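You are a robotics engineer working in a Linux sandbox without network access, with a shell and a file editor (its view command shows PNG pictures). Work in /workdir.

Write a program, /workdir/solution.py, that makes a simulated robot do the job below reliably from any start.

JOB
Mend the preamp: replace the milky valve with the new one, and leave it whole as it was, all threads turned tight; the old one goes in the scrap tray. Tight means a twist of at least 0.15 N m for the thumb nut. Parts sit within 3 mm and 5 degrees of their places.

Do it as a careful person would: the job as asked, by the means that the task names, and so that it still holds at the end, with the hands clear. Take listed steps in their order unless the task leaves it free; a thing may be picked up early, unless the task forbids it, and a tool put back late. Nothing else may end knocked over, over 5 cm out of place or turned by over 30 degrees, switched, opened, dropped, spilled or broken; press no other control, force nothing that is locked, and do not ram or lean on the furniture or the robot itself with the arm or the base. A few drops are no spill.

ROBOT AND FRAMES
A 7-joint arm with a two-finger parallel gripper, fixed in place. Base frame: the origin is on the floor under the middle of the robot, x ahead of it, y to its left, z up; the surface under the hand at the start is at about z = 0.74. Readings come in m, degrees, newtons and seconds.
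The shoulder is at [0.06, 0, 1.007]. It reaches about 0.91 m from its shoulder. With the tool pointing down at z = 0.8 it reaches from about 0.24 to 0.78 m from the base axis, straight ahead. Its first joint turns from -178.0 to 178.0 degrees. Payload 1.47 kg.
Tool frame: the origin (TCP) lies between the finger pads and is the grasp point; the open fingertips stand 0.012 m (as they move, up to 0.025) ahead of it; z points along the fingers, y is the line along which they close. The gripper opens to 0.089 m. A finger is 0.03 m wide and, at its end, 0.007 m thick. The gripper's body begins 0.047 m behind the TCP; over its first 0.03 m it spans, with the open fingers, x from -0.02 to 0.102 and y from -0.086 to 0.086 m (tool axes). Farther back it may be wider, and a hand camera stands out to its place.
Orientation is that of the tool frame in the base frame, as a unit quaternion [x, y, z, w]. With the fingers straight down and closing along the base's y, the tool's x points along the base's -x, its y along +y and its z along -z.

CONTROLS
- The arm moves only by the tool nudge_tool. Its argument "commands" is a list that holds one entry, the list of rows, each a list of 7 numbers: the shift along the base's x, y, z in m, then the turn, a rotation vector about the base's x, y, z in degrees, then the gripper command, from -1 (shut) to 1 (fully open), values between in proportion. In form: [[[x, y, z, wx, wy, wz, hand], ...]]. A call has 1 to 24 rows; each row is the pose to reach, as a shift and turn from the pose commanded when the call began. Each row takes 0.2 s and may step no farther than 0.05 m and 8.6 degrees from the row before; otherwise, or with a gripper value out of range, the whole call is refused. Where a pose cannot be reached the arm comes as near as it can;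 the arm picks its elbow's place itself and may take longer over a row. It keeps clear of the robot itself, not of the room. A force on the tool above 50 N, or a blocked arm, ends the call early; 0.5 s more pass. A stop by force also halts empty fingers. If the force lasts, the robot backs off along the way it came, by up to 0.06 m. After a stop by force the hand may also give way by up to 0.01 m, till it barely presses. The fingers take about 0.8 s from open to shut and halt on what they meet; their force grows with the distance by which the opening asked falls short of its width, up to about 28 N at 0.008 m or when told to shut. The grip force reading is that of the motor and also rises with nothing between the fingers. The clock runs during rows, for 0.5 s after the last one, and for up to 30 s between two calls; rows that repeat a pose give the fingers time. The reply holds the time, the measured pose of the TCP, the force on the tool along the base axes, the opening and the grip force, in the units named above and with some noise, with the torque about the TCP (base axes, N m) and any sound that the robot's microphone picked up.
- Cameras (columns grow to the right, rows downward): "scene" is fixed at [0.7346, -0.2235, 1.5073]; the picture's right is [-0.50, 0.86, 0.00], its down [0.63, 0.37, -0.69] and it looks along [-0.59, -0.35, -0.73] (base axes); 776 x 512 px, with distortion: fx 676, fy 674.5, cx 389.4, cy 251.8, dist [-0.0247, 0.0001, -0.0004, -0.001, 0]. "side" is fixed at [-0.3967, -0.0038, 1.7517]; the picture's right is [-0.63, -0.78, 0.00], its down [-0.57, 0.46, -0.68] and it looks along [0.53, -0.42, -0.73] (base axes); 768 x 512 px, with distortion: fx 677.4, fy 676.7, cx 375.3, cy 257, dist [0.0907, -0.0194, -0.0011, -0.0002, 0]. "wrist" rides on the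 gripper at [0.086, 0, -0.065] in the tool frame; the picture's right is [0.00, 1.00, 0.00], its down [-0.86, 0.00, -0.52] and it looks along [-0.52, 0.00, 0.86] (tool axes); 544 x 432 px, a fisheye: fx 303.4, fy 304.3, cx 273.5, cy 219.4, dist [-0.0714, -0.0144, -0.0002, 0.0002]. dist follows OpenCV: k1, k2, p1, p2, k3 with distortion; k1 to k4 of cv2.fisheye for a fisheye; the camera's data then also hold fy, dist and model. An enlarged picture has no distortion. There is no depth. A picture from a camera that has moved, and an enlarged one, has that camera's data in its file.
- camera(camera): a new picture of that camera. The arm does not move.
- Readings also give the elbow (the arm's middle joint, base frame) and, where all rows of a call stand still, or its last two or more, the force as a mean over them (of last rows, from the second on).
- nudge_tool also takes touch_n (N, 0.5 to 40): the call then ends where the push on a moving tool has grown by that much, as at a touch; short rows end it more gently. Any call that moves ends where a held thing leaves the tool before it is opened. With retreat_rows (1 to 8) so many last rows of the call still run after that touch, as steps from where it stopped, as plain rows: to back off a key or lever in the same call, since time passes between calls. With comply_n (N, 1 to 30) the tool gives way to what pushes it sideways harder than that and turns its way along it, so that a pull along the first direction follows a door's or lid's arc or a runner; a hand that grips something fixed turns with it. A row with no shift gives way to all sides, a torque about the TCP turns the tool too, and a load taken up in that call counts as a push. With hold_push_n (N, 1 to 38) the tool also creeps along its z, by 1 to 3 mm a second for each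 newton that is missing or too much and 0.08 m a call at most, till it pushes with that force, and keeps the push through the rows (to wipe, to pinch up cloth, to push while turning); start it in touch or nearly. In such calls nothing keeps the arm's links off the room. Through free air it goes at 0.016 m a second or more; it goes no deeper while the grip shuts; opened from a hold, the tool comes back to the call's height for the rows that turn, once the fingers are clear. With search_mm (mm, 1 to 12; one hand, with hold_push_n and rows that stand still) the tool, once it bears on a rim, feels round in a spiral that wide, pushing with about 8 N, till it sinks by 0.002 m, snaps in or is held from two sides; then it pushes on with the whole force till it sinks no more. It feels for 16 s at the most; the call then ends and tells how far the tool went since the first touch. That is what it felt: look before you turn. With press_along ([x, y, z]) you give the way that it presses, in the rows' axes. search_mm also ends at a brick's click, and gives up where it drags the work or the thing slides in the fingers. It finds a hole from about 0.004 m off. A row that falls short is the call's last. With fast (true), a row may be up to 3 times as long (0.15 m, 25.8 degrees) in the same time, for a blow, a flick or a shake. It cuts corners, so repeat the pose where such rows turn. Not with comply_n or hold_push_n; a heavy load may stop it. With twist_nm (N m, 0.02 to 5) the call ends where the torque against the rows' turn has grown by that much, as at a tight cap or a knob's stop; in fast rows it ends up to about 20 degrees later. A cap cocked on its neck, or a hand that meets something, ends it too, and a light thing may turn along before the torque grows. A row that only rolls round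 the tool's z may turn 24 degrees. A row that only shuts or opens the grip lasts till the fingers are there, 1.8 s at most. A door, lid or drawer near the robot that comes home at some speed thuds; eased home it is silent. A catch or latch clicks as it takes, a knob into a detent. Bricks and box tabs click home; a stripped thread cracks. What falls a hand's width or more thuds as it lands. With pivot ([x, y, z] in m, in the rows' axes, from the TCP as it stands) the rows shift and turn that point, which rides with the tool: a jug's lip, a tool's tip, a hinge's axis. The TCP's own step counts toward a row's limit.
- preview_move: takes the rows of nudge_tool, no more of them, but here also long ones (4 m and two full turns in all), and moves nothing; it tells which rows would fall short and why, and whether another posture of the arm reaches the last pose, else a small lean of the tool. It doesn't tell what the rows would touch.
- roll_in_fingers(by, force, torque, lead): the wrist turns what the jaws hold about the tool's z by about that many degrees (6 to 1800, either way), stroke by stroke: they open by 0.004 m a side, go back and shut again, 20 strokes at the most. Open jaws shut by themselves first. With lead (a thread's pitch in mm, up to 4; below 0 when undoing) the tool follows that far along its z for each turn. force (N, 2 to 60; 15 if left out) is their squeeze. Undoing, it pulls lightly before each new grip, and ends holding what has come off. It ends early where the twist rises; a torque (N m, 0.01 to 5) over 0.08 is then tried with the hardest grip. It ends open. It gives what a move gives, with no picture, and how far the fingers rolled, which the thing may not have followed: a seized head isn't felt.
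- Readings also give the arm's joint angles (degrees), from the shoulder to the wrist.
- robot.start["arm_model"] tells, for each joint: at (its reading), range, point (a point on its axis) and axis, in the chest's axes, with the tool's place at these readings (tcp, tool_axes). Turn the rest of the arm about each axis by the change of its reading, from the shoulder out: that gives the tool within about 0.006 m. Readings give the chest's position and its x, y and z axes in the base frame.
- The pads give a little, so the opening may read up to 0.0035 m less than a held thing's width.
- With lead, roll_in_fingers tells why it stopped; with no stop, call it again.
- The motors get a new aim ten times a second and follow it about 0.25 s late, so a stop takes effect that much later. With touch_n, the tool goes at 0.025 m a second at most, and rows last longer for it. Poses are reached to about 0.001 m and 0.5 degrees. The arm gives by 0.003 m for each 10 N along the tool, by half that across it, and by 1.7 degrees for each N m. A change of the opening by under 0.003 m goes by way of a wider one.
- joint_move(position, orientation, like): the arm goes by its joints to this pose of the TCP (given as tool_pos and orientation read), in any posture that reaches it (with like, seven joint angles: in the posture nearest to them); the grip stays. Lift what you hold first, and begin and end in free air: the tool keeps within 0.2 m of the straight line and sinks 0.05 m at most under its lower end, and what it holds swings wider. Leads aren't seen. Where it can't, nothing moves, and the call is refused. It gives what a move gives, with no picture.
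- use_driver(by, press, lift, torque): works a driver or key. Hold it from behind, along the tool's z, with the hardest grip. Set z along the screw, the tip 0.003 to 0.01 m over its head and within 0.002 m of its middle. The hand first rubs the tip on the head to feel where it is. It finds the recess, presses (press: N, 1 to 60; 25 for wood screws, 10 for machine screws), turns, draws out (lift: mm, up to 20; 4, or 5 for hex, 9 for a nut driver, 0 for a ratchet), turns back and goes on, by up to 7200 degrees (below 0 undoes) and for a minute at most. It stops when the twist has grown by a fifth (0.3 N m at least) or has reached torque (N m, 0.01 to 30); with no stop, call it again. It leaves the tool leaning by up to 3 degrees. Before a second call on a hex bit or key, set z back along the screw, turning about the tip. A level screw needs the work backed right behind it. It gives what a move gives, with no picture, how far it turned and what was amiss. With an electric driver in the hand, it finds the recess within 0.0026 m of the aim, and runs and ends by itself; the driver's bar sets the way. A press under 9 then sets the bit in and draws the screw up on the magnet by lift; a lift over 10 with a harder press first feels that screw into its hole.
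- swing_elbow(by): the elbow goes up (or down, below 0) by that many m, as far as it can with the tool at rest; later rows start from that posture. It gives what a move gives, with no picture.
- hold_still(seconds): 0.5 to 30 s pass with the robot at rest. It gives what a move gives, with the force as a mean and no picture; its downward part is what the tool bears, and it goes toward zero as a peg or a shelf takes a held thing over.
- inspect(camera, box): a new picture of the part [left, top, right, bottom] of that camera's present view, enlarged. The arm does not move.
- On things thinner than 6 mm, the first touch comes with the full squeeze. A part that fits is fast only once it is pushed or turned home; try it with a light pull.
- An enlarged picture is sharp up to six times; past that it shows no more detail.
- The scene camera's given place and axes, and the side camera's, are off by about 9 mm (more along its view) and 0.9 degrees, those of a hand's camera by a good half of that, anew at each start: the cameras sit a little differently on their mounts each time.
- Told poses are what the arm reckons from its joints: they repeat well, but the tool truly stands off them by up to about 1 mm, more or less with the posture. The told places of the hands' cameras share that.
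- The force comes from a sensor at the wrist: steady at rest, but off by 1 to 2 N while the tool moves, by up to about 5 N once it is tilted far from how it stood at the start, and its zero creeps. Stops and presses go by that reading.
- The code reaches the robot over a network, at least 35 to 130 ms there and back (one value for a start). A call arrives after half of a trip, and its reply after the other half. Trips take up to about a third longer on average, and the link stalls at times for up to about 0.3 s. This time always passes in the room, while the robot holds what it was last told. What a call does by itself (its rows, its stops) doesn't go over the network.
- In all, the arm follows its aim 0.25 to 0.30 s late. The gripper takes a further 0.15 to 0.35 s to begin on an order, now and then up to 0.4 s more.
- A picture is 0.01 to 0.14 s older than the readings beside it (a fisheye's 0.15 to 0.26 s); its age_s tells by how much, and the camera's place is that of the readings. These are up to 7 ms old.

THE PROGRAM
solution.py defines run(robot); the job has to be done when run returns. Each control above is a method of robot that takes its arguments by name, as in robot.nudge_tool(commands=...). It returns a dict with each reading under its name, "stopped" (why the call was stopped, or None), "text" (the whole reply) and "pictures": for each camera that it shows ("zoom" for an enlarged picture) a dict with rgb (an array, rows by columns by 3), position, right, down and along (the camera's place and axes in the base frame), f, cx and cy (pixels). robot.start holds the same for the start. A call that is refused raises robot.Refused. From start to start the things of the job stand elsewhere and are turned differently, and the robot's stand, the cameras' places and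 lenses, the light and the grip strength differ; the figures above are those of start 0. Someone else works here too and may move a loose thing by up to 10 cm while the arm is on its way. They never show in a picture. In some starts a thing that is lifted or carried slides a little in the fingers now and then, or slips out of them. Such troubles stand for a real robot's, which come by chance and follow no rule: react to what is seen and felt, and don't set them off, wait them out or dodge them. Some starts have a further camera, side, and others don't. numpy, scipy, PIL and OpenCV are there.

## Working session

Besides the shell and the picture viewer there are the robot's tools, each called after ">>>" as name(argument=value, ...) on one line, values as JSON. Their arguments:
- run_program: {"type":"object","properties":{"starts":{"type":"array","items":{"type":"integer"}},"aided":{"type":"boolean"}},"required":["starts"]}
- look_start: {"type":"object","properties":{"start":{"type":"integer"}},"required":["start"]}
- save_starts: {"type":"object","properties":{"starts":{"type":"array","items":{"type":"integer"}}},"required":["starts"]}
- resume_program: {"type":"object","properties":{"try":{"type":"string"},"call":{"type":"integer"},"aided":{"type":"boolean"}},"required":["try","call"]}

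Start 0 reads:
clock: 0.0
tool_pos: [0.3381, -0.3015, 1.1545]
orientation: [0.0, 1.0, 0.0, 0.0]
ft_force: [0.0, 0.0, 0.0]
moment: [0.0, 0.0, 0.0]
opening: 0.0888
grip_force: 0.0
joint angles: [-24.8, -11.6, -19.2, 97.6, -3.8, 93.4, 136.2]
elbow: [0.044, -0.0109, 1.304]
chest position: [-0.0001, -0.0001, 1.0071]
chest axes: [[1.0, 0.0, 0.0], [0.0, 1.0, 0.0], [0.0, 0.0, 1.0]]
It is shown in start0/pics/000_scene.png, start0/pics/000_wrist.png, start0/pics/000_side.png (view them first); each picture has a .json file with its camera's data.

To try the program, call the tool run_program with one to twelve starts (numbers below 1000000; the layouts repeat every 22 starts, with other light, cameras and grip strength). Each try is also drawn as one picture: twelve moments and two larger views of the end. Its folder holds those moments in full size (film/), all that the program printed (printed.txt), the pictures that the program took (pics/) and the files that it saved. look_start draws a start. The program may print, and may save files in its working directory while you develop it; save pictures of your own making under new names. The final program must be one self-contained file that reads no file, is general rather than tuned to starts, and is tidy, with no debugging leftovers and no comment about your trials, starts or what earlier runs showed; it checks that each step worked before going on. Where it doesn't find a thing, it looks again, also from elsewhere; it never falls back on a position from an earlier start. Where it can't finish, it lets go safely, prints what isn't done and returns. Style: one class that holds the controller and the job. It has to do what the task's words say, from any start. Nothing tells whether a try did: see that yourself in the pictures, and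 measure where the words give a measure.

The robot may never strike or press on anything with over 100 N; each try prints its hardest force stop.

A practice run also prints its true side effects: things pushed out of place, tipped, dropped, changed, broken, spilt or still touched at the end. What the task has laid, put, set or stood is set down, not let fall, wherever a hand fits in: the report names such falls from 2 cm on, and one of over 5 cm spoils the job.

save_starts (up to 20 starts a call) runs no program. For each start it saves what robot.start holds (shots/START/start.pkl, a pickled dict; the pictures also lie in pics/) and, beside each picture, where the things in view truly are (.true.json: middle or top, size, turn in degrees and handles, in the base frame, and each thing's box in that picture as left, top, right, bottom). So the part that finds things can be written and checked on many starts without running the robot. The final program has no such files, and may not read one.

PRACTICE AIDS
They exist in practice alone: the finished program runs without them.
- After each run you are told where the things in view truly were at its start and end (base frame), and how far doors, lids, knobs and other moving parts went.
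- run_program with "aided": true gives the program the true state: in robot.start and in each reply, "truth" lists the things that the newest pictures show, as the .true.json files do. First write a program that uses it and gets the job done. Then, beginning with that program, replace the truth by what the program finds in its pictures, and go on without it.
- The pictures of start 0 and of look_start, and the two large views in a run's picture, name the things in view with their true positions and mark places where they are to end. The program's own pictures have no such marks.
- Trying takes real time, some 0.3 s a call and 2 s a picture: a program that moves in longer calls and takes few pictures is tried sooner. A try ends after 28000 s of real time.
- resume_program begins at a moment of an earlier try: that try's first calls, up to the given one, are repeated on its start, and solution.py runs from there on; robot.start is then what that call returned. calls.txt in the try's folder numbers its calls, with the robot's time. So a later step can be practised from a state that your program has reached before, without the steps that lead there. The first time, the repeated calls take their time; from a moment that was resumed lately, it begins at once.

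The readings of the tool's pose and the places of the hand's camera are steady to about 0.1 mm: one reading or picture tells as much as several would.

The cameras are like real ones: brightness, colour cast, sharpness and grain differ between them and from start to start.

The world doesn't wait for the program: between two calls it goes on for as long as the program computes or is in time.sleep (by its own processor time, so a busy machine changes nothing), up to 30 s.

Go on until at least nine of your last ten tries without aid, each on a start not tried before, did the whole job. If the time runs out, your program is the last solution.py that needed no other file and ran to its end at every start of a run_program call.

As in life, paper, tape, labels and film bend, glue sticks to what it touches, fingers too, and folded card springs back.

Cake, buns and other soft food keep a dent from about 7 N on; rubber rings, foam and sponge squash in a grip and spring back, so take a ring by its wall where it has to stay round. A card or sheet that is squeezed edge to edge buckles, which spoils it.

```bash
cd /workdir; ls -laR . | head -50; for f in start0/pics/*.json; do echo $f; cat $f; echo; done; nproc; free -g; python3 -c "import cv2, scipy, numpy, sys; print(cv2.__version__, scipy.__version__, numpy.__version__, sys.version)"
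```

```text
.:
total 16
drwxr-xr-x  4 agent agent 4096 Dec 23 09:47 .
drwxr-xr-x 22 root  root  4096 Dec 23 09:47 ..
drwxr-xr-x  2 agent agent 4096 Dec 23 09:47 pics
drwxr-xr-x  3 agent agent 4096 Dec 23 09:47 start0

./pics:
total 8
drwxr-xr-x 2 agent agent 4096 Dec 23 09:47 .
drwxr-xr-x 4 agent agent 4096 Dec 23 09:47 ..

./start0:
total 12
drwxr-xr-x 3 agent agent 4096 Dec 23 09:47 .
drwxr-xr-x 4 agent agent 4096 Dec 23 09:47 ..
drwxr-xr-x 2 agent agent 4096 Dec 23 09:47 pics

./start0/pics:
total 1552
drwxr-xr-x 2 agent agent   4096 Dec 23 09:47 .
drwxr-xr-x 3 agent agent   4096 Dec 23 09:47 ..
-rw-r--r-- 1 agent agent    278 Jan  1  1970 000_scene.json
-rw-r--r-- 1 agent agent 643999 Jan  1  1970 000_scene.png
-rw-r--r-- 1 agent agent    279 Jan  1  1970 000_side.json
-rw-r--r-- 1 agent agent 586477 Jan  1  1970 000_side.png
-rw-r--r-- 1 agent agent    275 Jan  1  1970 000_wrist.json
-rw-r--r-- 1 agent agent 329308 Jan  1  1970 000_wrist.png
start0/pics/000_scene.json
{"position": [0.7346, -0.2235, 1.5073], "right": [-0.5039, 0.8638, 0.0], "down": [0.6289, 0.3669, -0.6855], "along": [-0.5921, -0.3454, -0.7281], "f": 676.0, "cx": 389.4, "cy": 251.8, "fy": 674.5, "dist": [-0.0247, 0.0001, -0.0004, -0.001, 0], "model": "radial", "age_s": 0.094}
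start0/pics/000_side.json
{"position": [-0.3967, -0.0038, 1.7517], "right": [-0.6264, -0.7795, 0.0], "down": [-0.5727, 0.4602, -0.6784], "along": [0.5288, -0.4249, -0.7347], "f": 677.4, "cx": 375.3, "cy": 257.0, "fy": 676.7, "dist": [0.0907, -0.0194, -0.0011, -0.0002, 0], "model": "radial", "age_s": 0.1}
start0/pics/000_wrist.json
{"position": [0.2517, -0.3013, 1.2184], "right": [-0.0011, 1.0, -0.0003], "down": [0.8557, 0.0011, 0.5175], "along": [0.5175, 0.0003, -0.8557], "f": 303.4, "cx": 273.5, "cy": 219.4, "fy": 304.3, "dist": [-0.0714, -0.0144, -0.0002, 0.0002], "model": "fisheye", "age_s": 0.212}
2
               total        used        free      shared  buff/cache   available
Mem:               3           0           3           0           0           3
Swap:              0           0           0
4.12.0 1.16.1 2.3.5 3.13.15 (main, Aug  5 2026, 12:25:43) [GCC 15.3.0]
```

View /workdir/start0/pics/000_scene.png

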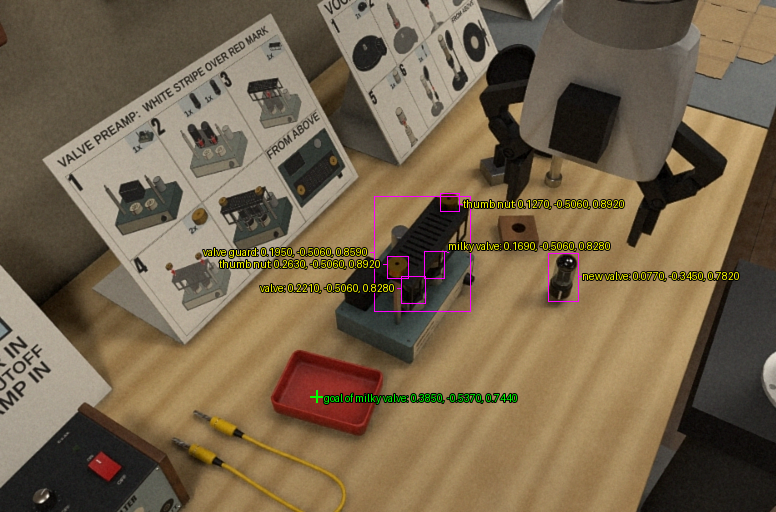

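View /workdir/start0/pics/000_wrist.png

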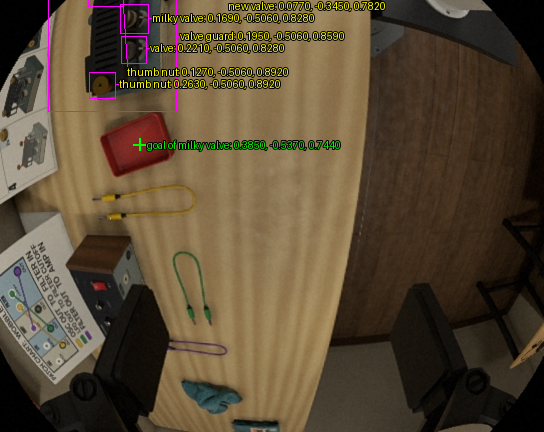

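View /workdir/start0/pics/000_side.png

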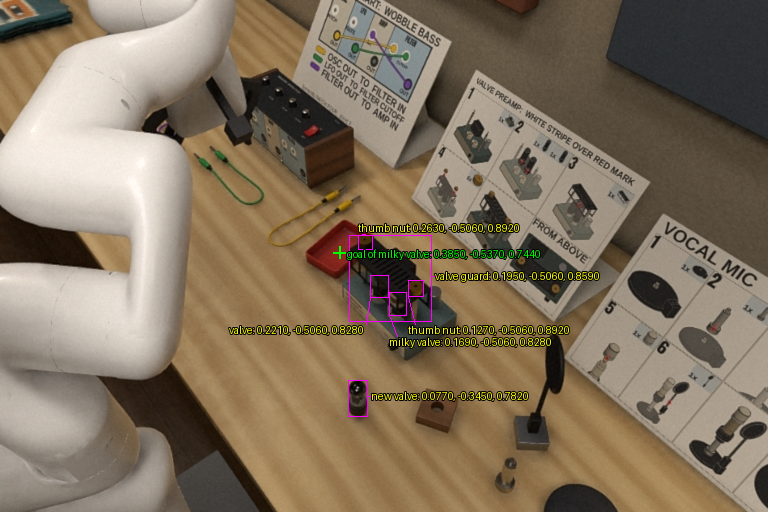

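>>> save_starts(starts=[0,1,2,3,4,5,6,7,8,9,10,11,12,13,14,15,16,17,18,19])

```text
shots/0: start.pkl, pics/000_scene.true.json, pics/000_wrist.true.json, pics/000_side.true.json
shots/1: start.pkl, pics/000_scene.true.json, pics/000_wrist.true.json, pics/000_side.true.json
shots/2: start.pkl, pics/000_scene.true.json, pics/000_wrist.true.json, pics/000_side.true.json
shots/3: start.pkl, pics/000_scene.true.json, pics/000_wrist.true.json, pics/000_side.true.json
shots/4: start.pkl, pics/000_scene.true.json, pics/000_wrist.true.json, pics/000_side.true.json
shots/5: start.pkl, pics/000_scene.true.json, pics/000_wrist.true.json, pics/000_side.true.json
shots/6: start.pkl, pics/000_scene.true.json, pics/000_wrist.true.json, pics/000_side.true.json
shots/7: start.pkl, pics/000_scene.true.json, pics/000_wrist.true.json, pics/000_side.true.json
shots/8: start.pkl, pics/000_scene.true.json, pics/000_wrist.true.json, pics/000_side.true.json
shots/9: start.pkl, pics/000_scene.true.json, pics/000_wrist.true.json, pics/000_side.true.json
shots/10: start.pkl, pics/000_scene.true.json, pics/000_wrist.true.json, pics/000_side.true.json
shots/11: start.pkl, pics/000_scene.true.json, pics/000_wrist.true.json, pics/000_side.true.json
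shots/12: start.pkl, pics/000_scene.true.json, pics/000_wrist.true.json, pics/000_side.true.json
shots/13: start.pkl, pics/000_scene.true.json, pics/000_wrist.true.json, pics/000_side.true.json
shots/14: start.pkl, pics/000_scene.true.json, pics/000_wrist.true.json, pics/000_side.true.json
shots/15: start.pkl, pics/000_scene.true.json, pics/000_wrist.true.json, pics/000_side.true.json
shots/16: start.pkl, pics/000_scene.true.json, pics/000_wrist.true.json, pics/000_side.true.json
shots/17: start.pkl, pics/000_scene.true.json, pics/000_wrist.true.json, pics/000_side.true.json
shots/18: start.pkl, pics/000_scene.true.json, pics/000_wrist.true.json, pics/000_side.true.json
shots/19: start.pkl, pics/000_scene.true.json, pics/000_wrist.true.json, pics/000_side.true.json
```

```bash
cd /workdir; ls -R shots | head -40; ls pics | head
```

```text
shots:
0
1
10
11
12
13
14
15
16
17
18
19
2
3
4
5
6
7
8
9

shots/0:
pics
start.pkl

shots/0/pics:
000_scene.json
000_scene.png
000_scene.true.json
000_side.json
000_side.png
000_side.true.json
000_wrist.json
000_wrist.png
000_wrist.true.json

shots/1:
pics
start.pkl
```

```bash
cd /workdir; cat shots/0/pics/000_scene.true.json; echo; python3 -c "
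import pickle
s=pickle.load(open('shots/0/start.pkl','rb'))
for k,v in s.items():
    if k=='pictures':
        for c,p in v.items(): print(c,{a:(b if a!='rgb' else b.shape) for a,b in p.items()})
    else: print(k,repr(v))
"
```

```text
{"time_s": 0.0, "things": [{"name": "valve guard", "centre": [0.195, -0.506, 0.859], "size": [0.16, 0.052, 0.049], "yaw": -180.0, "tilt": 0, "foot_top_z": [0.835, 0.884], "box": [374, 196, 470, 311]}, {"name": "thumb nut", "centre": [0.263, -0.506, 0.892], "size": [0.025, 0.024, 0.016], "yaw": -180.0, "tilt": 0, "foot_top_z": [0.884, 0.9], "box": [387, 256, 408, 278]}, {"name": "thumb nut", "centre": [0.127, -0.506, 0.892], "size": [0.025, 0.024, 0.016], "yaw": -180.0, "tilt": 0, "foot_top_z": [0.884, 0.9], "box": [440, 193, 459, 211]}, {"name": "valve", "centre": [0.221, -0.506, 0.828], "size": [0.032, 0.031, 0.085], "yaw": -180.0, "tilt": 0, "foot_top_z": [0.786, 0.871], "box": [401, 276, 425, 303]}, {"name": "new valve", "centre": [0.077, -0.345, 0.782], "size": [0.032, 0.031, 0.085], "yaw": 108.0, "tilt": 0, "foot_top_z": [0.74, 0.825], "box": [548, 253, 578, 301]}, {"name": "milky valve", "centre": [0.169, -0.506, 0.828], "size": [0.032, 0.031, 0.085], "yaw": -180.0, "tilt": 0, "foot_top_z": [0.786, 0.871], "box": [424, 251, 444, 278]}, {"name": "scrap tray", "top": [0.385, -0.537, 0.744], "size": [0.076, 0.116], "yaw": -167.0}]}
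stopped None
text 'clock: 0.0\ntool_pos: [0.3381, -0.3015, 1.1545]\norientation: [0.0, 1.0, 0.0, 0.0]\nft_force: [0.0, 0.0, 0.0]\nmoment: [0.0, 0.0, 0.0]\nopening: 0.0888\ngrip_force: 0.0\njoint angles: [-24.8, -11.6, -19.2, 97.6, -3.8, 93.4, 136.2]\nelbow: [0.044, -0.0109, 1.304]\nchest position: [-0.0001, -0.0001, 1.0071]\nchest axes: [[1.0, 0.0, 0.0], [0.0, 1.0, 0.0], [0.0, 0.0, 1.0]]'
clock 0.0
tool_pos [0.3381, -0.3015, 1.1545]
orientation [0.0, 1.0, 0.0, 0.0]
ft_force [0.0, 0.0, 0.0]
moment [0.0, 0.0, 0.0]
opening 0.0888
grip_force 0.0
joint angles [-24.8, -11.6, -19.2, 97.6, -3.8, 93.4, 136.2]
elbow [0.044, -0.0109, 1.304]
chest position [-0.0001, -0.0001, 1.0071]
chest axes [[1.0, 0.0, 0.0], [0.0, 1.0, 0.0], [0.0, 0.0, 1.0]]
scene {'position': array([ 0.7346, -0.2235,  1.5073]), 'right': array([-0.5039,  0.8638,  0.    ]), 'down': array([ 0.6289,  0.3669, -0.6855]), 'along': array([-0.5921, -0.3454, -0.7281]), 'f': 676.0, 'cx': 389.4, 'cy': 251.8, 'fy': 674.5, 'dist': array([-0.0247,  0.0001, -0.0004, -0.001 ,  0.    ]), 'model': 'radial', 'age_s': 0.094, 'rgb': (512, 776, 3)}
wrist {'position': array([ 0.2517, -0.3013,  1.2184]), 'right': array([-1.1e-03,  1.0e+00, -3.0e-04]), 'down': array([0.8557, 0.0011, 0.5175]), 'along': array([ 5.175e-01,  3.000e-04, -8.557e-01]), 'f': 303.4, 'cx': 273.5, 'cy': 219.4, 'fy': 304.3, 'dist': array([-0.0714, -0.0144, -0.0002,  0.0002]), 'model': 'fisheye', 'age_s': 0.212, 'rgb': (432, 544, 3)}
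side {'position': array([-0.3967, -0.0038,  1.7517]), 'right': array([-0.6264, -0.7795,  0.    ]), 'down': array([-0.5727,  0.4602, -0.6784]), 'along': array([ 0.5288, -0.4249, -0.7347]), 'f': 677.4, 'cx': 375.3, 'cy': 257.0, 'fy': 676.7, 'dist': array([ 0.0907, -0.0194, -0.0011, -0.0002,  0.    ]), 'model': 'radial', 'age_s': 0.1, 'rgb': (512, 768, 3)}
arm_model {'at': [-24.76, -11.55, -19.2, 97.56, -3.78, 93.37, 136.21], 'range': [[-175.0, 175.0], [-116.0, 118.0], [-175.0, 175.0], [-3.0, 181.0], [-175.0, 175.0], [-95.0, 178.0], [-175.0, 175.0]], 'point': [[0.06, 0.0, 0.0], [0.06, 0.0, 0.0], [0.0067, 0.0246, 0.2871], [0.0436, -0.0114, 0.297], [0.2835, -0.2487, 0.3943], [0.2835, -0.2487, 0.3943], [0.3383, -0.3013, 0.2973]], 'axis': [[0.0, 0.0, 1.0], [0.4189, 0.908, 0.0], [-0.1819, 0.0839, 0.9797], [0.6881, 0.7226, 0.0659], [0.7202, -0.6912, 0.0587], [0.6924, 0.7215, 0.0001], [0.0, 0.0002, -1.0]], 'slides': [False, False, False, False, False, False, False], 'tcp': [0.3383, -0.3013, 0.1475], 'tool_axes': [[-1.0, 0.0005, 0.0], [0.0005, 1.0, 0.0002], [0.0, 0.0002, -1.0]]}
```

>>> save_starts(starts=[20,21,22,23,24,25,26,27,28,29,30,31,32,33,34,35,36,37,38,39])

```text
shots/20: start.pkl, pics/000_scene.true.json, pics/000_wrist.true.json, pics/000_side.true.json
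shots/21: start.pkl, pics/000_scene.true.json, pics/000_wrist.true.json, pics/000_side.true.json
shots/22: start.pkl, pics/000_scene.true.json, pics/000_wrist.true.json, pics/000_side.true.json
shots/23: start.pkl, pics/000_scene.true.json, pics/000_wrist.true.json, pics/000_side.true.json
shots/24: start.pkl, pics/000_scene.true.json, pics/000_wrist.true.json, pics/000_side.true.json
shots/25: start.pkl, pics/000_scene.true.json, pics/000_wrist.true.json, pics/000_side.true.json
shots/26: start.pkl, pics/000_scene.true.json, pics/000_wrist.true.json, pics/000_side.true.json
shots/27: start.pkl, pics/000_scene.true.json, pics/000_wrist.true.json, pics/000_side.true.json
shots/28: start.pkl, pics/000_scene.true.json, pics/000_wrist.true.json, pics/000_side.true.json
shots/29: start.pkl, pics/000_scene.true.json, pics/000_wrist.true.json, pics/000_side.true.json
shots/30: start.pkl, pics/000_scene.true.json, pics/000_wrist.true.json, pics/000_side.true.json
shots/31: start.pkl, pics/000_scene.true.json, pics/000_wrist.true.json, pics/000_side.true.json
shots/32: start.pkl, pics/000_scene.true.json, pics/000_wrist.true.json, pics/000_side.true.json
shots/33: start.pkl, pics/000_scene.true.json, pics/000_wrist.true.json, pics/000_side.true.json
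shots/34: start.pkl, pics/000_scene.true.json, pics/000_wrist.true.json, pics/000_side.true.json
shots/35: start.pkl, pics/000_scene.true.json, pics/000_wrist.true.json, pics/000_side.true.json
shots/36: start.pkl, pics/000_scene.true.json, pics/000_wrist.true.json, pics/000_side.true.json
shots/37: start.pkl, pics/000_scene.true.json, pics/000_wrist.true.json, pics/000_side.true.json
shots/38: start.pkl, pics/000_scene.true.json, pics/000_wrist.true.json, pics/000_side.true.json
shots/39: start.pkl, pics/000_scene.true.json, pics/000_wrist.true.json, pics/000_side.true.json
```

```bash
cd /workdir; python3 -c "
import pickle,json,glob
for i in range(40):
    s=pickle.load(open(f'shots/{i}/start.pkl','rb'))
    th={}
    for f in sorted(glob.glob(f'shots/{i}/pics/*.true.json')):
        for t in json.load(open(f))['things']:
            p=tuple(t.get('centre',t.get('top')))
            th[(t['name'],p)]=t
    print(i,s['tool_pos'],s['orientation'],s['chest position'],list(s['pictures']), s['arm_model']['point'][0])
    for (n,p),t in sorted(th.items()):
        print('     ',n,p,t['yaw'],t.get('tilt'),t['size'])
" | head -200
mkdir -p w; python3 -c "
from PIL import Image
for k in range(4):
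    im=Image.new('RGB',(776*2,512*3))
    for j in range(6):
        i=k*6+j
        im.paste(Image.open(f'shots/{i}/pics/000_scene.png'),((j%2)*776,(j//2)*512))
    im.save(f'w/scenes{k}.png')
"
```

```text
0 [0.3381, -0.3015, 1.1545] [0.0, 1.0, 0.0, 0.0] [-0.0001, -0.0001, 1.0071] ['scene', 'wrist', 'side'] [0.06, 0.0, 0.0]
      milky valve (0.169, -0.506, 0.828) -180.0 0 [0.032, 0.031, 0.085]
      new valve (0.077, -0.345, 0.782) 108.0 0 [0.032, 0.031, 0.085]
      scrap tray (0.385, -0.537, 0.744) -167.0 None [0.076, 0.116]
      thumb nut (0.127, -0.506, 0.892) -180.0 0 [0.025, 0.024, 0.016]
      thumb nut (0.263, -0.506, 0.892) -180.0 0 [0.025, 0.024, 0.016]
      valve (0.221, -0.506, 0.828) -180.0 0 [0.032, 0.031, 0.085]
      valve guard (0.195, -0.506, 0.859) -180.0 0 [0.16, 0.052, 0.049]
1 [0.3667, -0.2822, 1.118] [0.0, 1.0, 0.0, 0.0] [0.0, -0.0001, 1.0069] ['scene', 'wrist', 'side'] [0.06, 0.0, 0.0]
      milky valve (0.548, -0.309, 0.828) -135.0 0 [0.032, 0.031, 0.085]
      new valve (0.43, -0.33, 0.755) 158.0 92 [0.032, 0.031, 0.085]
      pop shield (0.357, -0.541, 0.869) -85.0 0 [0.016, 0.084, 0.243]Traceback (most recent call last):
  File "<string>", line 12, in <module>
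    print('     ',n,p,t['yaw'],t.get('tilt'),t['size'])
                      ~^^^^^^^
KeyError: 'yaw'
```

View /workdir/w/scenes0.png

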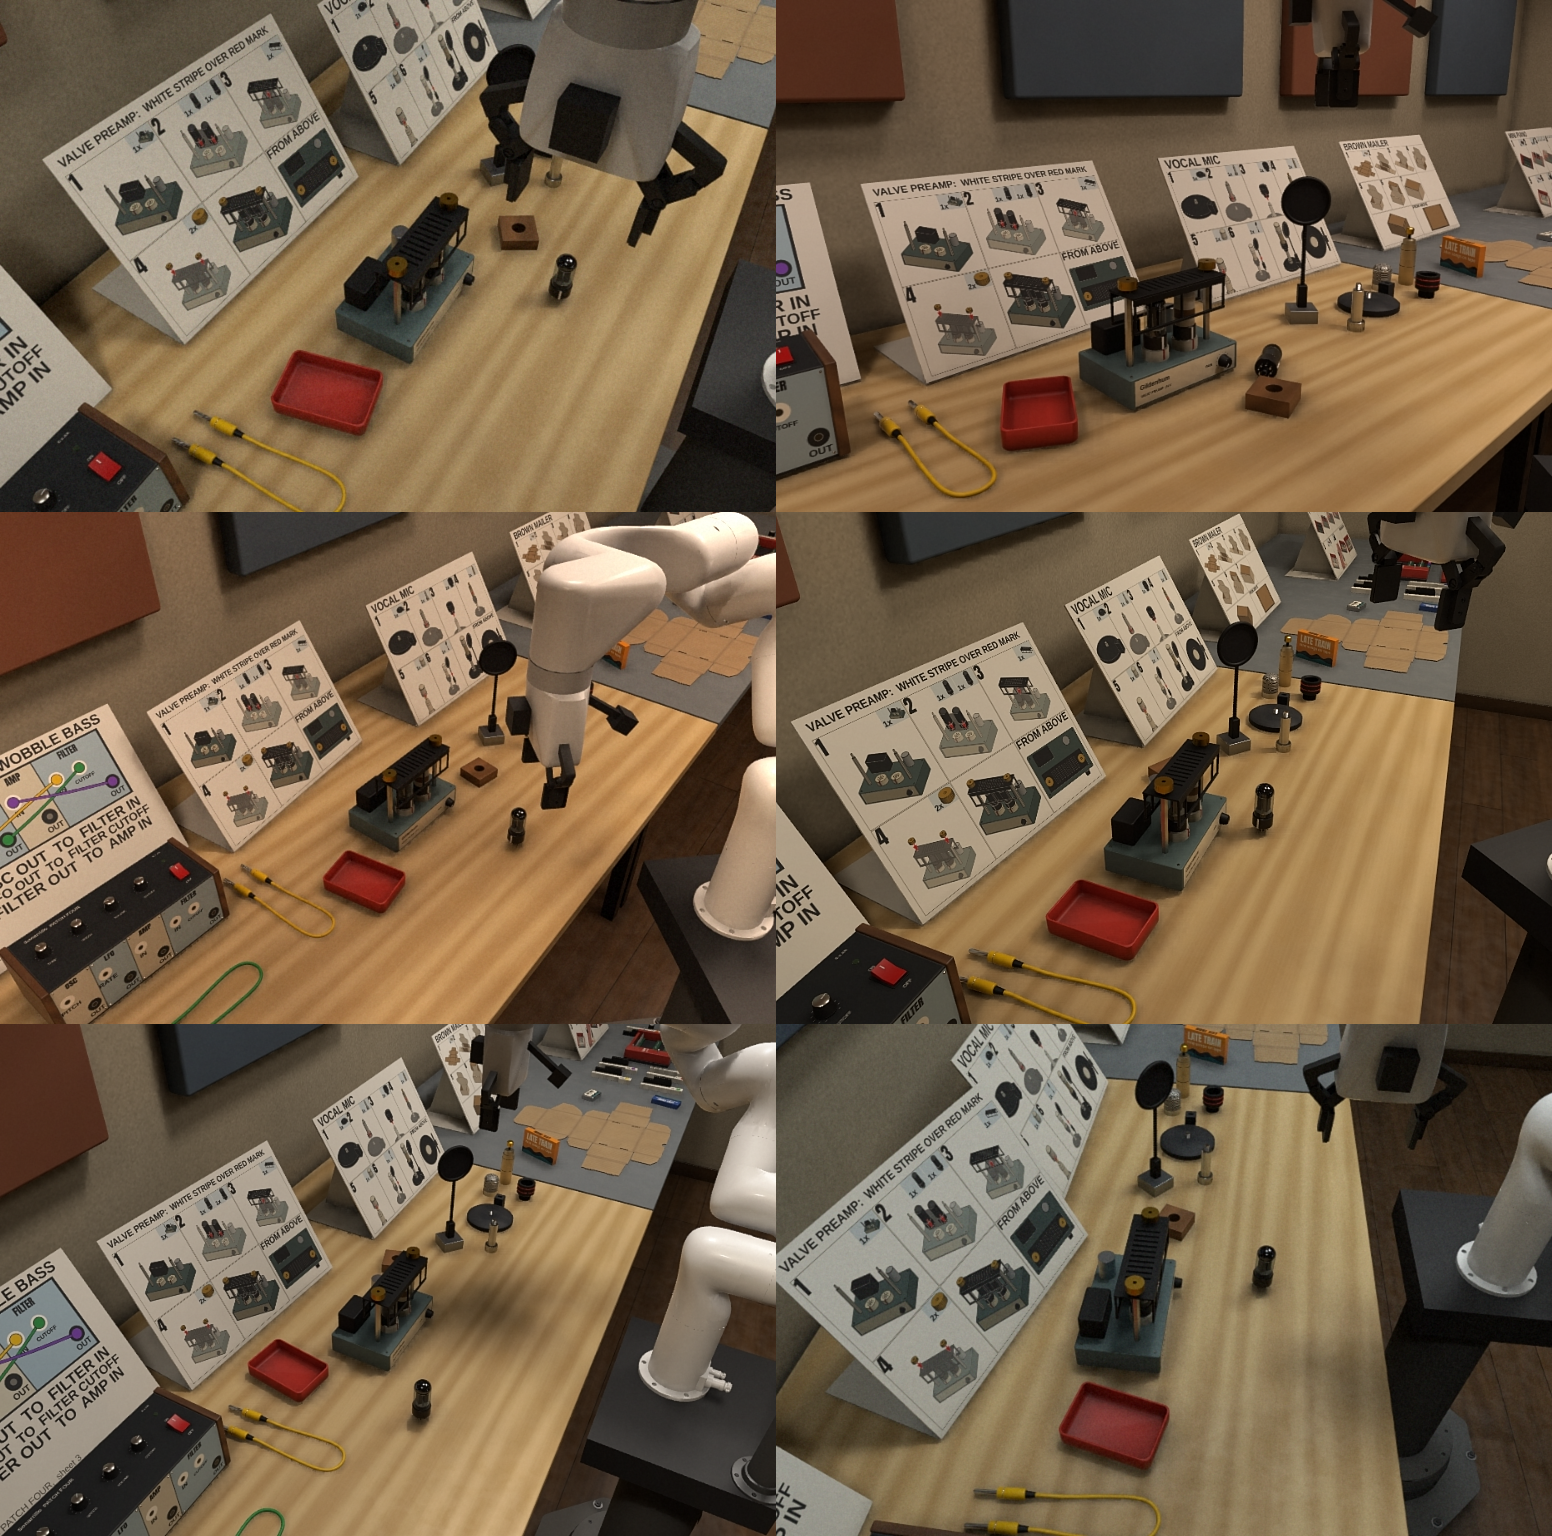

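```bash
cd /workdir; python3 -c "
import pickle,json,glob
for i in range(40):
    s=pickle.load(open(f'shots/{i}/start.pkl','rb'))
    th={}
    for f in sorted(glob.glob(f'shots/{i}/pics/*.true.json')):
        for t in json.load(open(f))['things']:
            p=tuple(t.get('centre',t.get('top')))
            th[(t['name'],p)]=t
    print(i,s['tool_pos'],s['orientation'],s['chest position'][2],len(s['pictures']),end=' ')
    for (n,p),t in sorted(th.items()):
        if n in('new valve','milky valve','scrap tray','valve guard'):
            print(n[:3],p,t.get('yaw'),t.get('tilt') if n=='new valve' else '',end='; ')
    print(sorted(set(n for n,p in th)-{'new valve','milky valve','scrap tray','valve guard','valve','thumb nut'}))
"; cat shots/1/pics/000_scene.true.json
```

```text
0 [0.3381, -0.3015, 1.1545] [0.0, 1.0, 0.0, 0.0] 1.0071 3 mil (0.169, -0.506, 0.828) -180.0 ; new (0.077, -0.345, 0.782) 108.0 0; scr (0.385, -0.537, 0.744) -167.0 ; val (0.195, -0.506, 0.859) -180.0 ; []
1 [0.3667, -0.2822, 1.118] [0.0, 1.0, 0.0, 0.0] 1.0069 3 mil (0.548, -0.309, 0.828) -135.0 ; new (0.43, -0.33, 0.755) 158.0 92; scr (0.716, -0.174, 0.744) -162.0 ; val (0.566, -0.291, 0.859) -135.0 ; ['pop shield', 'preamp gain knob', 'shield holder', 'stand stem', 'valve holder', 'valve preamp']
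2 [0.4315, 0.0137, 1.0777] [0.0, 1.0, 0.0, 0.0] 1.0072 3 mil (0.548, -0.309, 0.828) -135.0 ; new (0.384, -0.203, 0.782) 132.0 0; scr (0.672, -0.127, 0.744) -125.0 ; scr (0.672, -0.127, 0.754) -125.0 ; val (0.566, -0.291, 0.859) -135.0 ; []
3 [0.4028, -0.0784, 1.1546] [0.0, 1.0, 0.001, 0.0] 1.0071 3 mil (0.548, -0.309, 0.828) -135.0 ; new (0.435, -0.285, 0.782) 124.0 0; scr (0.725, -0.18, 0.744) -137.0 ; val (0.566, -0.291, 0.859) -135.0 ; []
4 [0.4609, -0.0415, 1.1477] [0.0, 1.0, 0.0, 0.0] 1.007 3 mil (0.556, 0.119, 0.828) -90.0 ; new (0.425, 0.303, 0.782) 48.0 0; scr (0.675, 0.328, 0.744) -97.0 ; val (0.556, 0.145, 0.859) -90.0 ; ['pop shield', 'preamp gain knob', 'shield holder', 'stand stem', 'valve holder', 'valve preamp']
5 [0.2014, -0.2967, 1.074] [-0.001, 1.0, 0.0, -0.001] 1.007 3 mil (0.219, -0.556, 0.828) -180.0 ; new (0.149, -0.383, 0.782) -61.0 0; scr (0.433, -0.566, 0.744) 168.0 ; val (0.245, -0.556, 0.859) -180.0 ; ['pop shield', 'preamp gain knob', 'valve holder', 'valve preamp']
6 [0.1864, -0.3471, 1.159] [0.0, 1.0, 0.001, 0.0] 1.007 3 mil (0.583, -0.344, 0.828) -135.0 ; new (0.298, -0.354, 0.755) -104.0 92; scr (0.739, -0.216, 0.744) -137.0 ; val (0.602, -0.326, 0.859) -135.0 ; ['pop shield', 'stand stem']
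7 [0.3707, 0.1277, 1.105] [0.001, 1.0, 0.0, 0.0] 1.007 3 mil (0.619, -0.309, 0.828) -135.0 ; new (0.503, -0.407, 0.782) -35.0 0; scr (0.729, -0.137, 0.744) -144.0 ; val (0.637, -0.291, 0.859) -135.0 ; []
8 [0.4522, 0.2823, 1.0862] [0.0, 1.0, 0.0, 0.001] 1.0072 3 mil (0.556, 0.069, 0.828) -90.0 ; new (0.507, -0.129, 0.782) -11.0 0; scr (0.615, 0.29, 0.744) -74.0 ; scr (0.615, 0.29, 0.754) -74.0 ; val (0.556, 0.095, 0.859) -90.0 ; ['preamp gain knob', 'red power switch', 'valve holder', 'valve preamp', 'yellow synth lead', 'yellow synth plug']
9 [0.3396, 0.3303, 1.1401] [0.001, 1.0, 0.0, 0.001] 1.0071 3 mil (0.556, 0.371, 0.828) -45.0 ; new (0.649, 0.277, 0.782) 76.0 0; scr (0.434, 0.578, 0.744) -59.0 ; val (0.538, 0.39, 0.859) -45.0 ; ['preamp gain knob', 'valve holder', 'valve preamp']
10 [0.4382, -0.1483, 1.0696] [0.0, 1.0, 0.0, 0.0] 1.007 3 mil (0.548, -0.309, 0.828) -135.0 ; new (0.668, -0.443, 0.782) -96.0 0; scr (0.745, -0.171, 0.744) -133.0 ; scr (0.745, -0.171, 0.754) -133.0 ; val (0.566, -0.291, 0.859) -135.0 ; ['pop shield', 'preamp gain knob', 'valve holder', 'valve preamp']
11 [0.1037, -0.4633, 1.1237] [0.001, 1.0, 0.0, 0.001] 1.0069 3 mil (0.513, -0.415, 0.828) -135.0 ; new (0.365, -0.575, 0.782) -67.0 0; scr (0.609, -0.229, 0.744) -130.0 ; val (0.531, -0.397, 0.859) -135.0 ; ['pop shield', 'stand stem', 'valve holder']
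12 [0.0536, -0.4636, 1.133] [0.0, 1.0, 0.0, 0.001] 1.0069 3 mil (0.219, -0.506, 0.828) -180.0 ; new (0.225, -0.341, 0.782) 19.0 0; scr (0.435, -0.549, 0.744) -175.0 ; val (0.245, -0.506, 0.859) -180.0 ; ['pop shield', 'preamp gain knob', 'shield holder', 'stand stem', 'valve holder', 'valve preamp']
13 [-0.0502, -0.4699, 1.0848] [0.0, 1.0, 0.0, 0.0] 1.007 3 mil (0.169, -0.556, 0.828) -180.0 ; new (0.069, -0.395, 0.782) -92.0 0; scr (0.396, -0.514, 0.744) 0.0 ; val (0.195, -0.556, 0.859) -180.0 ; ['pop shield', 'preamp gain knob', 'shield holder', 'stand base', 'stand stem', 'valve holder', 'valve preamp']
14 [0.4549, 0.0263, 1.0556] [0.001, 1.0, 0.001, 0.0] 1.007 3 mil (0.477, -0.451, 0.828) -135.0 ; new (0.378, -0.599, 0.782) -35.0 0; scr (0.64, -0.342, 0.744) -134.0 ; val (0.496, -0.432, 0.859) -135.0 ; []
15 [0.395, 0.2413, 1.1545] [-0.001, 1.0, 0.0, 0.001] 1.0069 3 mil (0.556, 0.069, 0.828) -90.0 ; new (0.494, -0.13, 0.782) 104.0 0; scr (0.559, 0.291, 0.744) -81.0 ; scr (0.559, 0.291, 0.754) -81.0 ; val (0.556, 0.095, 0.859) -90.0 ; []
16 [0.4495, -0.0246, 1.1064] [-0.001, 1.0, 0.0, 0.0] 1.0069 3 mil (0.556, 0.069, 0.828) -90.0 ; new (0.484, -0.152, 0.782) -136.0 0; scr (0.545, 0.293, 0.744) -63.0 ; val (0.556, 0.095, 0.859) -90.0 ; ['pop shield', 'preamp gain knob', 'shield holder', 'stand stem', 'valve holder', 'valve preamp']
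17 [0.039, -0.3827, 1.1563] [0.0, 1.0, 0.0, 0.0] 1.007 3 mil (0.23, -0.627, 0.828) -135.0 ; new (0.045, -0.647, 0.782) 118.0 0; scr (0.391, -0.516, 0.744) -124.0 ; val (0.248, -0.609, 0.859) -135.0 ; []
18 [0.3983, -0.04, 1.0697] [0.0, 1.0, 0.0, 0.0] 1.0068 3 mil (0.477, -0.451, 0.828) -135.0 ; new (0.464, -0.583, 0.782) -31.0 0; scr (0.605, -0.26, 0.744) -126.0 ; scr (0.605, -0.26, 0.754) -126.0 ; val (0.496, -0.432, 0.859) -135.0 ; []
19 [0.3062, -0.0939, 1.1604] [0.0, 1.0, 0.001, 0.0] 1.007 3 mil (0.477, -0.38, 0.828) -135.0 ; new (0.392, -0.483, 0.782) 45.0 0; scr (0.632, -0.261, 0.744) -138.0 ; val (0.496, -0.361, 0.859) -135.0 ; []
20 [0.2758, -0.2881, 1.1221] [0.0, 1.0, -0.001, 0.0] 1.0069 3 mil (0.169, -0.506, 0.828) -180.0 ; new (0.001, -0.522, 0.782) -140.0 0; scr (0.381, -0.44, 0.744) 158.0 ; scr (0.381, -0.44, 0.754) 158.0 ; val (0.195, -0.506, 0.859) -180.0 ; ['preamp gain knob', 'valve preamp']
21 [0.3585, -0.0529, 1.1351] [0.0, 1.0, 0.0, 0.0] 1.0068 3 mil (0.513, -0.344, 0.828) -135.0 ; new (0.45, -0.242, 0.782) -110.0 0; scr (0.648, -0.19, 0.744) -122.0 ; val (0.531, -0.326, 0.859) -135.0 ; []
22 [0.2237, -0.439, 1.0776] [0.001, 1.0, 0.0, -0.001] 1.0069 3 mil (0.169, -0.506, 0.828) -180.0 ; new (0.077, -0.345, 0.782) 108.0 0; scr (0.385, -0.537, 0.744) -167.0 ; scr (0.385, -0.537, 0.754) -167.0 ; val (0.195, -0.506, 0.859) -180.0 ; ['pop shield', 'preamp gain knob', 'valve holder', 'valve preamp', 'yellow synth lead']
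23 [0.4271, -0.0114, 1.1147] [0.0, 1.0, 0.0, 0.0] 1.0069 3 mil (0.548, -0.309, 0.828) -135.0 ; new (0.43, -0.33, 0.755) 158.0 92; scr (0.716, -0.174, 0.744) -162.0 ; val (0.566, -0.291, 0.859) -135.0 ; ['valve holder']
24 [0.4615, -0.0417, 1.1546] [0.002, 1.0, 0.002, -0.001] 1.0071 3 mil (0.548, -0.309, 0.828) -135.0 ; new (0.384, -0.203, 0.782) 132.0 0; scr (0.672, -0.127, 0.744) -125.0 ; val (0.566, -0.291, 0.859) -135.0 ; []
25 [0.1999, -0.3792, 1.1291] [0.0, 1.0, 0.0, 0.0] 1.007 3 mil (0.548, -0.309, 0.828) -135.0 ; new (0.435, -0.285, 0.782) 124.0 0; scr (0.725, -0.18, 0.744) -137.0 ; val (0.566, -0.291, 0.859) -135.0 ; ['pop shield', 'shield holder', 'stand base', 'stand stem']
26 [0.3842, 0.0441, 1.0804] [0.0, 1.0, 0.0, 0.0] 1.0069 3 mil (0.556, 0.119, 0.828) -90.0 ; new (0.425, 0.303, 0.782) 48.0 0; scr (0.675, 0.328, 0.744) -97.0 ; val (0.556, 0.145, 0.859) -90.0 ; ['pop shield', 'preamp gain knob', 'shield holder', 'stand stem', 'valve holder', 'valve preamp']
27 [0.208, -0.4896, 1.0743] [0.0, 1.0, 0.001, 0.0] 1.007 3 mil (0.219, -0.556, 0.828) -180.0 ; new (0.149, -0.383, 0.782) -61.0 0; scr (0.433, -0.566, 0.744) 168.0 ; scr (0.433, -0.566, 0.754) 168.0 ; val (0.245, -0.556, 0.859) -180.0 ; ['leaflet', 'pop shield', 'preamp gain knob', 'shield holder', 'stand stem', 'valve holder', 'valve preamp']
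28 [0.3681, 0.0364, 1.1015] [-0.001, 1.0, -0.003, 0.0] 1.0071 3 mil (0.583, -0.344, 0.828) -135.0 ; new (0.298, -0.354, 0.755) -104.0 92; scr (0.739, -0.216, 0.744) -137.0 ; val (0.602, -0.326, 0.859) -135.0 ; []
29 [0.2128, -0.433, 1.1123] [0.0, 1.0, 0.001, 0.0] 1.0071 3 mil (0.619, -0.309, 0.828) -135.0 ; new (0.503, -0.407, 0.782) -35.0 0; scr (0.729, -0.137, 0.744) -144.0 ; val (0.637, -0.291, 0.859) -135.0 ; ['pop shield', 'shield holder', 'stand base', 'stand stem']
30 [0.3813, -0.0894, 1.1356] [0.0, 1.0, 0.001, 0.001] 1.0071 3 mil (0.556, 0.069, 0.828) -90.0 ; new (0.507, -0.129, 0.782) -11.0 0; scr (0.615, 0.29, 0.744) -74.0 ; val (0.556, 0.095, 0.859) -90.0 ; ['pop shield', 'preamp gain knob', 'stand stem', 'valve holder']
31 [0.4193, 0.3134, 1.0612] [0.0, 1.0, 0.0, 0.0] 1.0071 3 mil (0.556, 0.371, 0.828) -45.0 ; new (0.649, 0.277, 0.782) 76.0 0; scr (0.434, 0.578, 0.744) -59.0 ; scr (0.434, 0.578, 0.754) -59.0 ; val (0.538, 0.39, 0.859) -45.0 ; ['pop shield', 'preamp gain knob', 'valve holder', 'valve preamp', 'yellow synth lead']
32 [0.3917, -0.0187, 1.1145] [-0.002, 1.0, 0.001, 0.002] 1.007 3 mil (0.548, -0.309, 0.828) -135.0 ; new (0.668, -0.443, 0.782) -96.0 0; scr (0.745, -0.17, 0.744) -133.0 ; val (0.566, -0.291, 0.859) -135.0 ; []
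33 [0.0812, -0.4846, 1.0635] [0.0, 1.0, 0.0, 0.0] 1.007 3 mil (0.513, -0.415, 0.828) -135.0 ; new (0.365, -0.575, 0.782) -67.0 0; scr (0.609, -0.229, 0.744) -130.0 ; val (0.531, -0.397, 0.859) -135.0 ; ['pop shield', 'shield holder', 'stand base', 'stand stem', 'valve holder']
34 [-0.0563, -0.403, 1.0846] [0.0, 1.0, 0.0, 0.0] 1.007 3 mil (0.219, -0.506, 0.828) -180.0 ; new (0.225, -0.341, 0.782) 19.0 0; scr (0.435, -0.549, 0.744) -175.0 ; val (0.245, -0.506, 0.859) -180.0 ; ['pop shield', 'preamp gain knob', 'shield holder', 'stand base', 'stand stem', 'valve holder']
35 [0.1605, -0.4447, 1.078] [0.0, 1.0, 0.0, 0.0] 1.0071 3 mil (0.169, -0.556, 0.828) -180.0 ; new (0.069, -0.395, 0.782) -92.0 0; scr (0.396, -0.514, 0.744) 0.0 ; scr (0.396, -0.514, 0.754) 0.0 ; val (0.195, -0.556, 0.859) -180.0 ; ['leaflet', 'pop shield', 'preamp gain knob', 'stand stem', 'valve holder', 'valve preamp']
36 [0.3867, -0.0632, 1.0837] [0.0, 1.0, 0.0, 0.0] 1.0071 3 mil (0.477, -0.451, 0.828) -135.0 ; new (0.378, -0.599, 0.782) -35.0 0; scr (0.64, -0.342, 0.744) -134.0 ; val (0.496, -0.432, 0.859) -135.0 ; []
37 [0.3415, 0.4106, 1.1192] [-0.001, 1.0, 0.0, 0.0] 1.0068 3 mil (0.556, 0.069, 0.828) -90.0 ; new (0.494, -0.13, 0.782) 104.0 0; scr (0.559, 0.291, 0.744) -81.0 ; scr (0.559, 0.291, 0.754) -81.0 ; val (0.556, 0.095, 0.859) -90.0 ; ['yellow synth lead']
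38 [0.3914, -0.0151, 1.1324] [0.0, 1.0, 0.0, 0.0] 1.0071 3 mil (0.556, 0.069, 0.828) -90.0 ; new (0.484, -0.153, 0.782) -136.0 0; scr (0.545, 0.293, 0.744) -63.0 ; val (0.556, 0.095, 0.859) -90.0 ; ['pop shield', 'preamp gain knob', 'stand stem', 'valve preamp']
39 [0.4289, -0.2401, 1.1235] [0.0, 1.0, 0.0, 0.0] 1.0069 3 mil (0.23, -0.627, 0.828) -135.0 ; new (0.045, -0.647, 0.782) 118.0 0; scr (0.391, -0.516, 0.744) -124.0 ; val (0.248, -0.609, 0.859) -135.0 ; ['desktop synth cutoff knob', 'desktop synth speed knob', 'desktop synth volume knob', 'green synth lead', 'green synth plug', 'red power switch', 'yellow synth lead']
{"time_s": 0.0, "things": [{"name": "valve guard", "centre": [0.566, -0.291, 0.859], "size": [0.16, 0.052, 0.049], "yaw": -135.0, "tilt": 0, "foot_top_z": [0.835, 0.884], "box": [332, 267, 450, 336]}, {"name": "thumb nut", "centre": [0.614, -0.243, 0.892], "size": [0.025, 0.024, 0.016], "yaw": -135.0, "tilt": 0, "foot_top_z": [0.884, 0.9], "box": [342, 277, 362, 293]}, {"name": "thumb nut", "centre": [0.518, -0.339, 0.892], "size": [0.025, 0.024, 0.016], "yaw": -135.0, "tilt": 0, "foot_top_z": [0.884, 0.9], "box": [422, 258, 440, 273]}, {"name": "valve", "centre": [0.585, -0.272, 0.828], "size": [0.032, 0.031, 0.085], "yaw": -135.0, "tilt": 0, "foot_top_z": [0.786, 0.871], "box": [367, 299, 391, 351]}, {"name": "new valve", "centre": [0.43, -0.33, 0.755], "size": [0.032, 0.031, 0.085], "yaw": 158.0, "tilt": 92, "foot_top_z": [0.735, 0.776], "box": [479, 343, 506, 377]}, {"name": "milky valve", "centre": [0.548, -0.309, 0.828], "size": [0.032, 0.031, 0.085], "yaw": -135.0, "tilt": 0, "foot_top_z": [0.786, 0.871], "box": [397, 291, 420, 340]}, {"name": "scrap tray", "top": [0.716, -0.174, 0.744], "size": [0.076, 0.116], "yaw": -162.0}, {"name": "pop shield",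 "centre": [0.357, -0.541, 0.869], "size": [0.016, 0.084, 0.243], "yaw": -85.0, "tilt": 0, "foot_top_z": [0.748, 0.991], "box": [504, 176, 555, 308]}, {"name": "valve holder", "centre": [0.431, -0.234, 0.751], "size": [0.056, 0.056, 0.022], "yaw": -112.0, "tilt": 0, "foot_top_z": [0.74, 0.762], "box": [469, 375, 526, 419]}, {"name": "preamp gain knob", "centre": [0.491, -0.306, 0.764], "handles": [[0.49, -0.305, 0.764]], "moves": "turns", "axis": [0.71, -0.71, 0.0], "pivot": [0.496, -0.311, 0.764], "now": -140.0, "shut_open": [-140.0, 140.0], "box": [442, 353, 456, 368]}, {"name": "valve preamp", "centre": [0.583, -0.308, 0.817], "size": [0.19, 0.12, 0.154], "yaw": -135.0, "tilt": 0, "foot_top_z": [0.74, 0.894], "box": [303, 287, 460, 410]}, {"name": "stand stem", "centre": [0.272, -0.499, 0.78], "size": [0.028, 0.028, 0.081], "yaw": -135.0, "tilt": 0, "foot_top_z": [0.74, 0.821], "box": [571, 283, 589, 332]}, {"name": "shield holder", "centre": [0.357, -0.541, 0.752], "size": [0.048, 0.048, 0.024], "yaw": -85.0, "tilt": 0, "foot_top_z": [0.74, 0.764], "box": [509, 302, 543, 324]}]}
```

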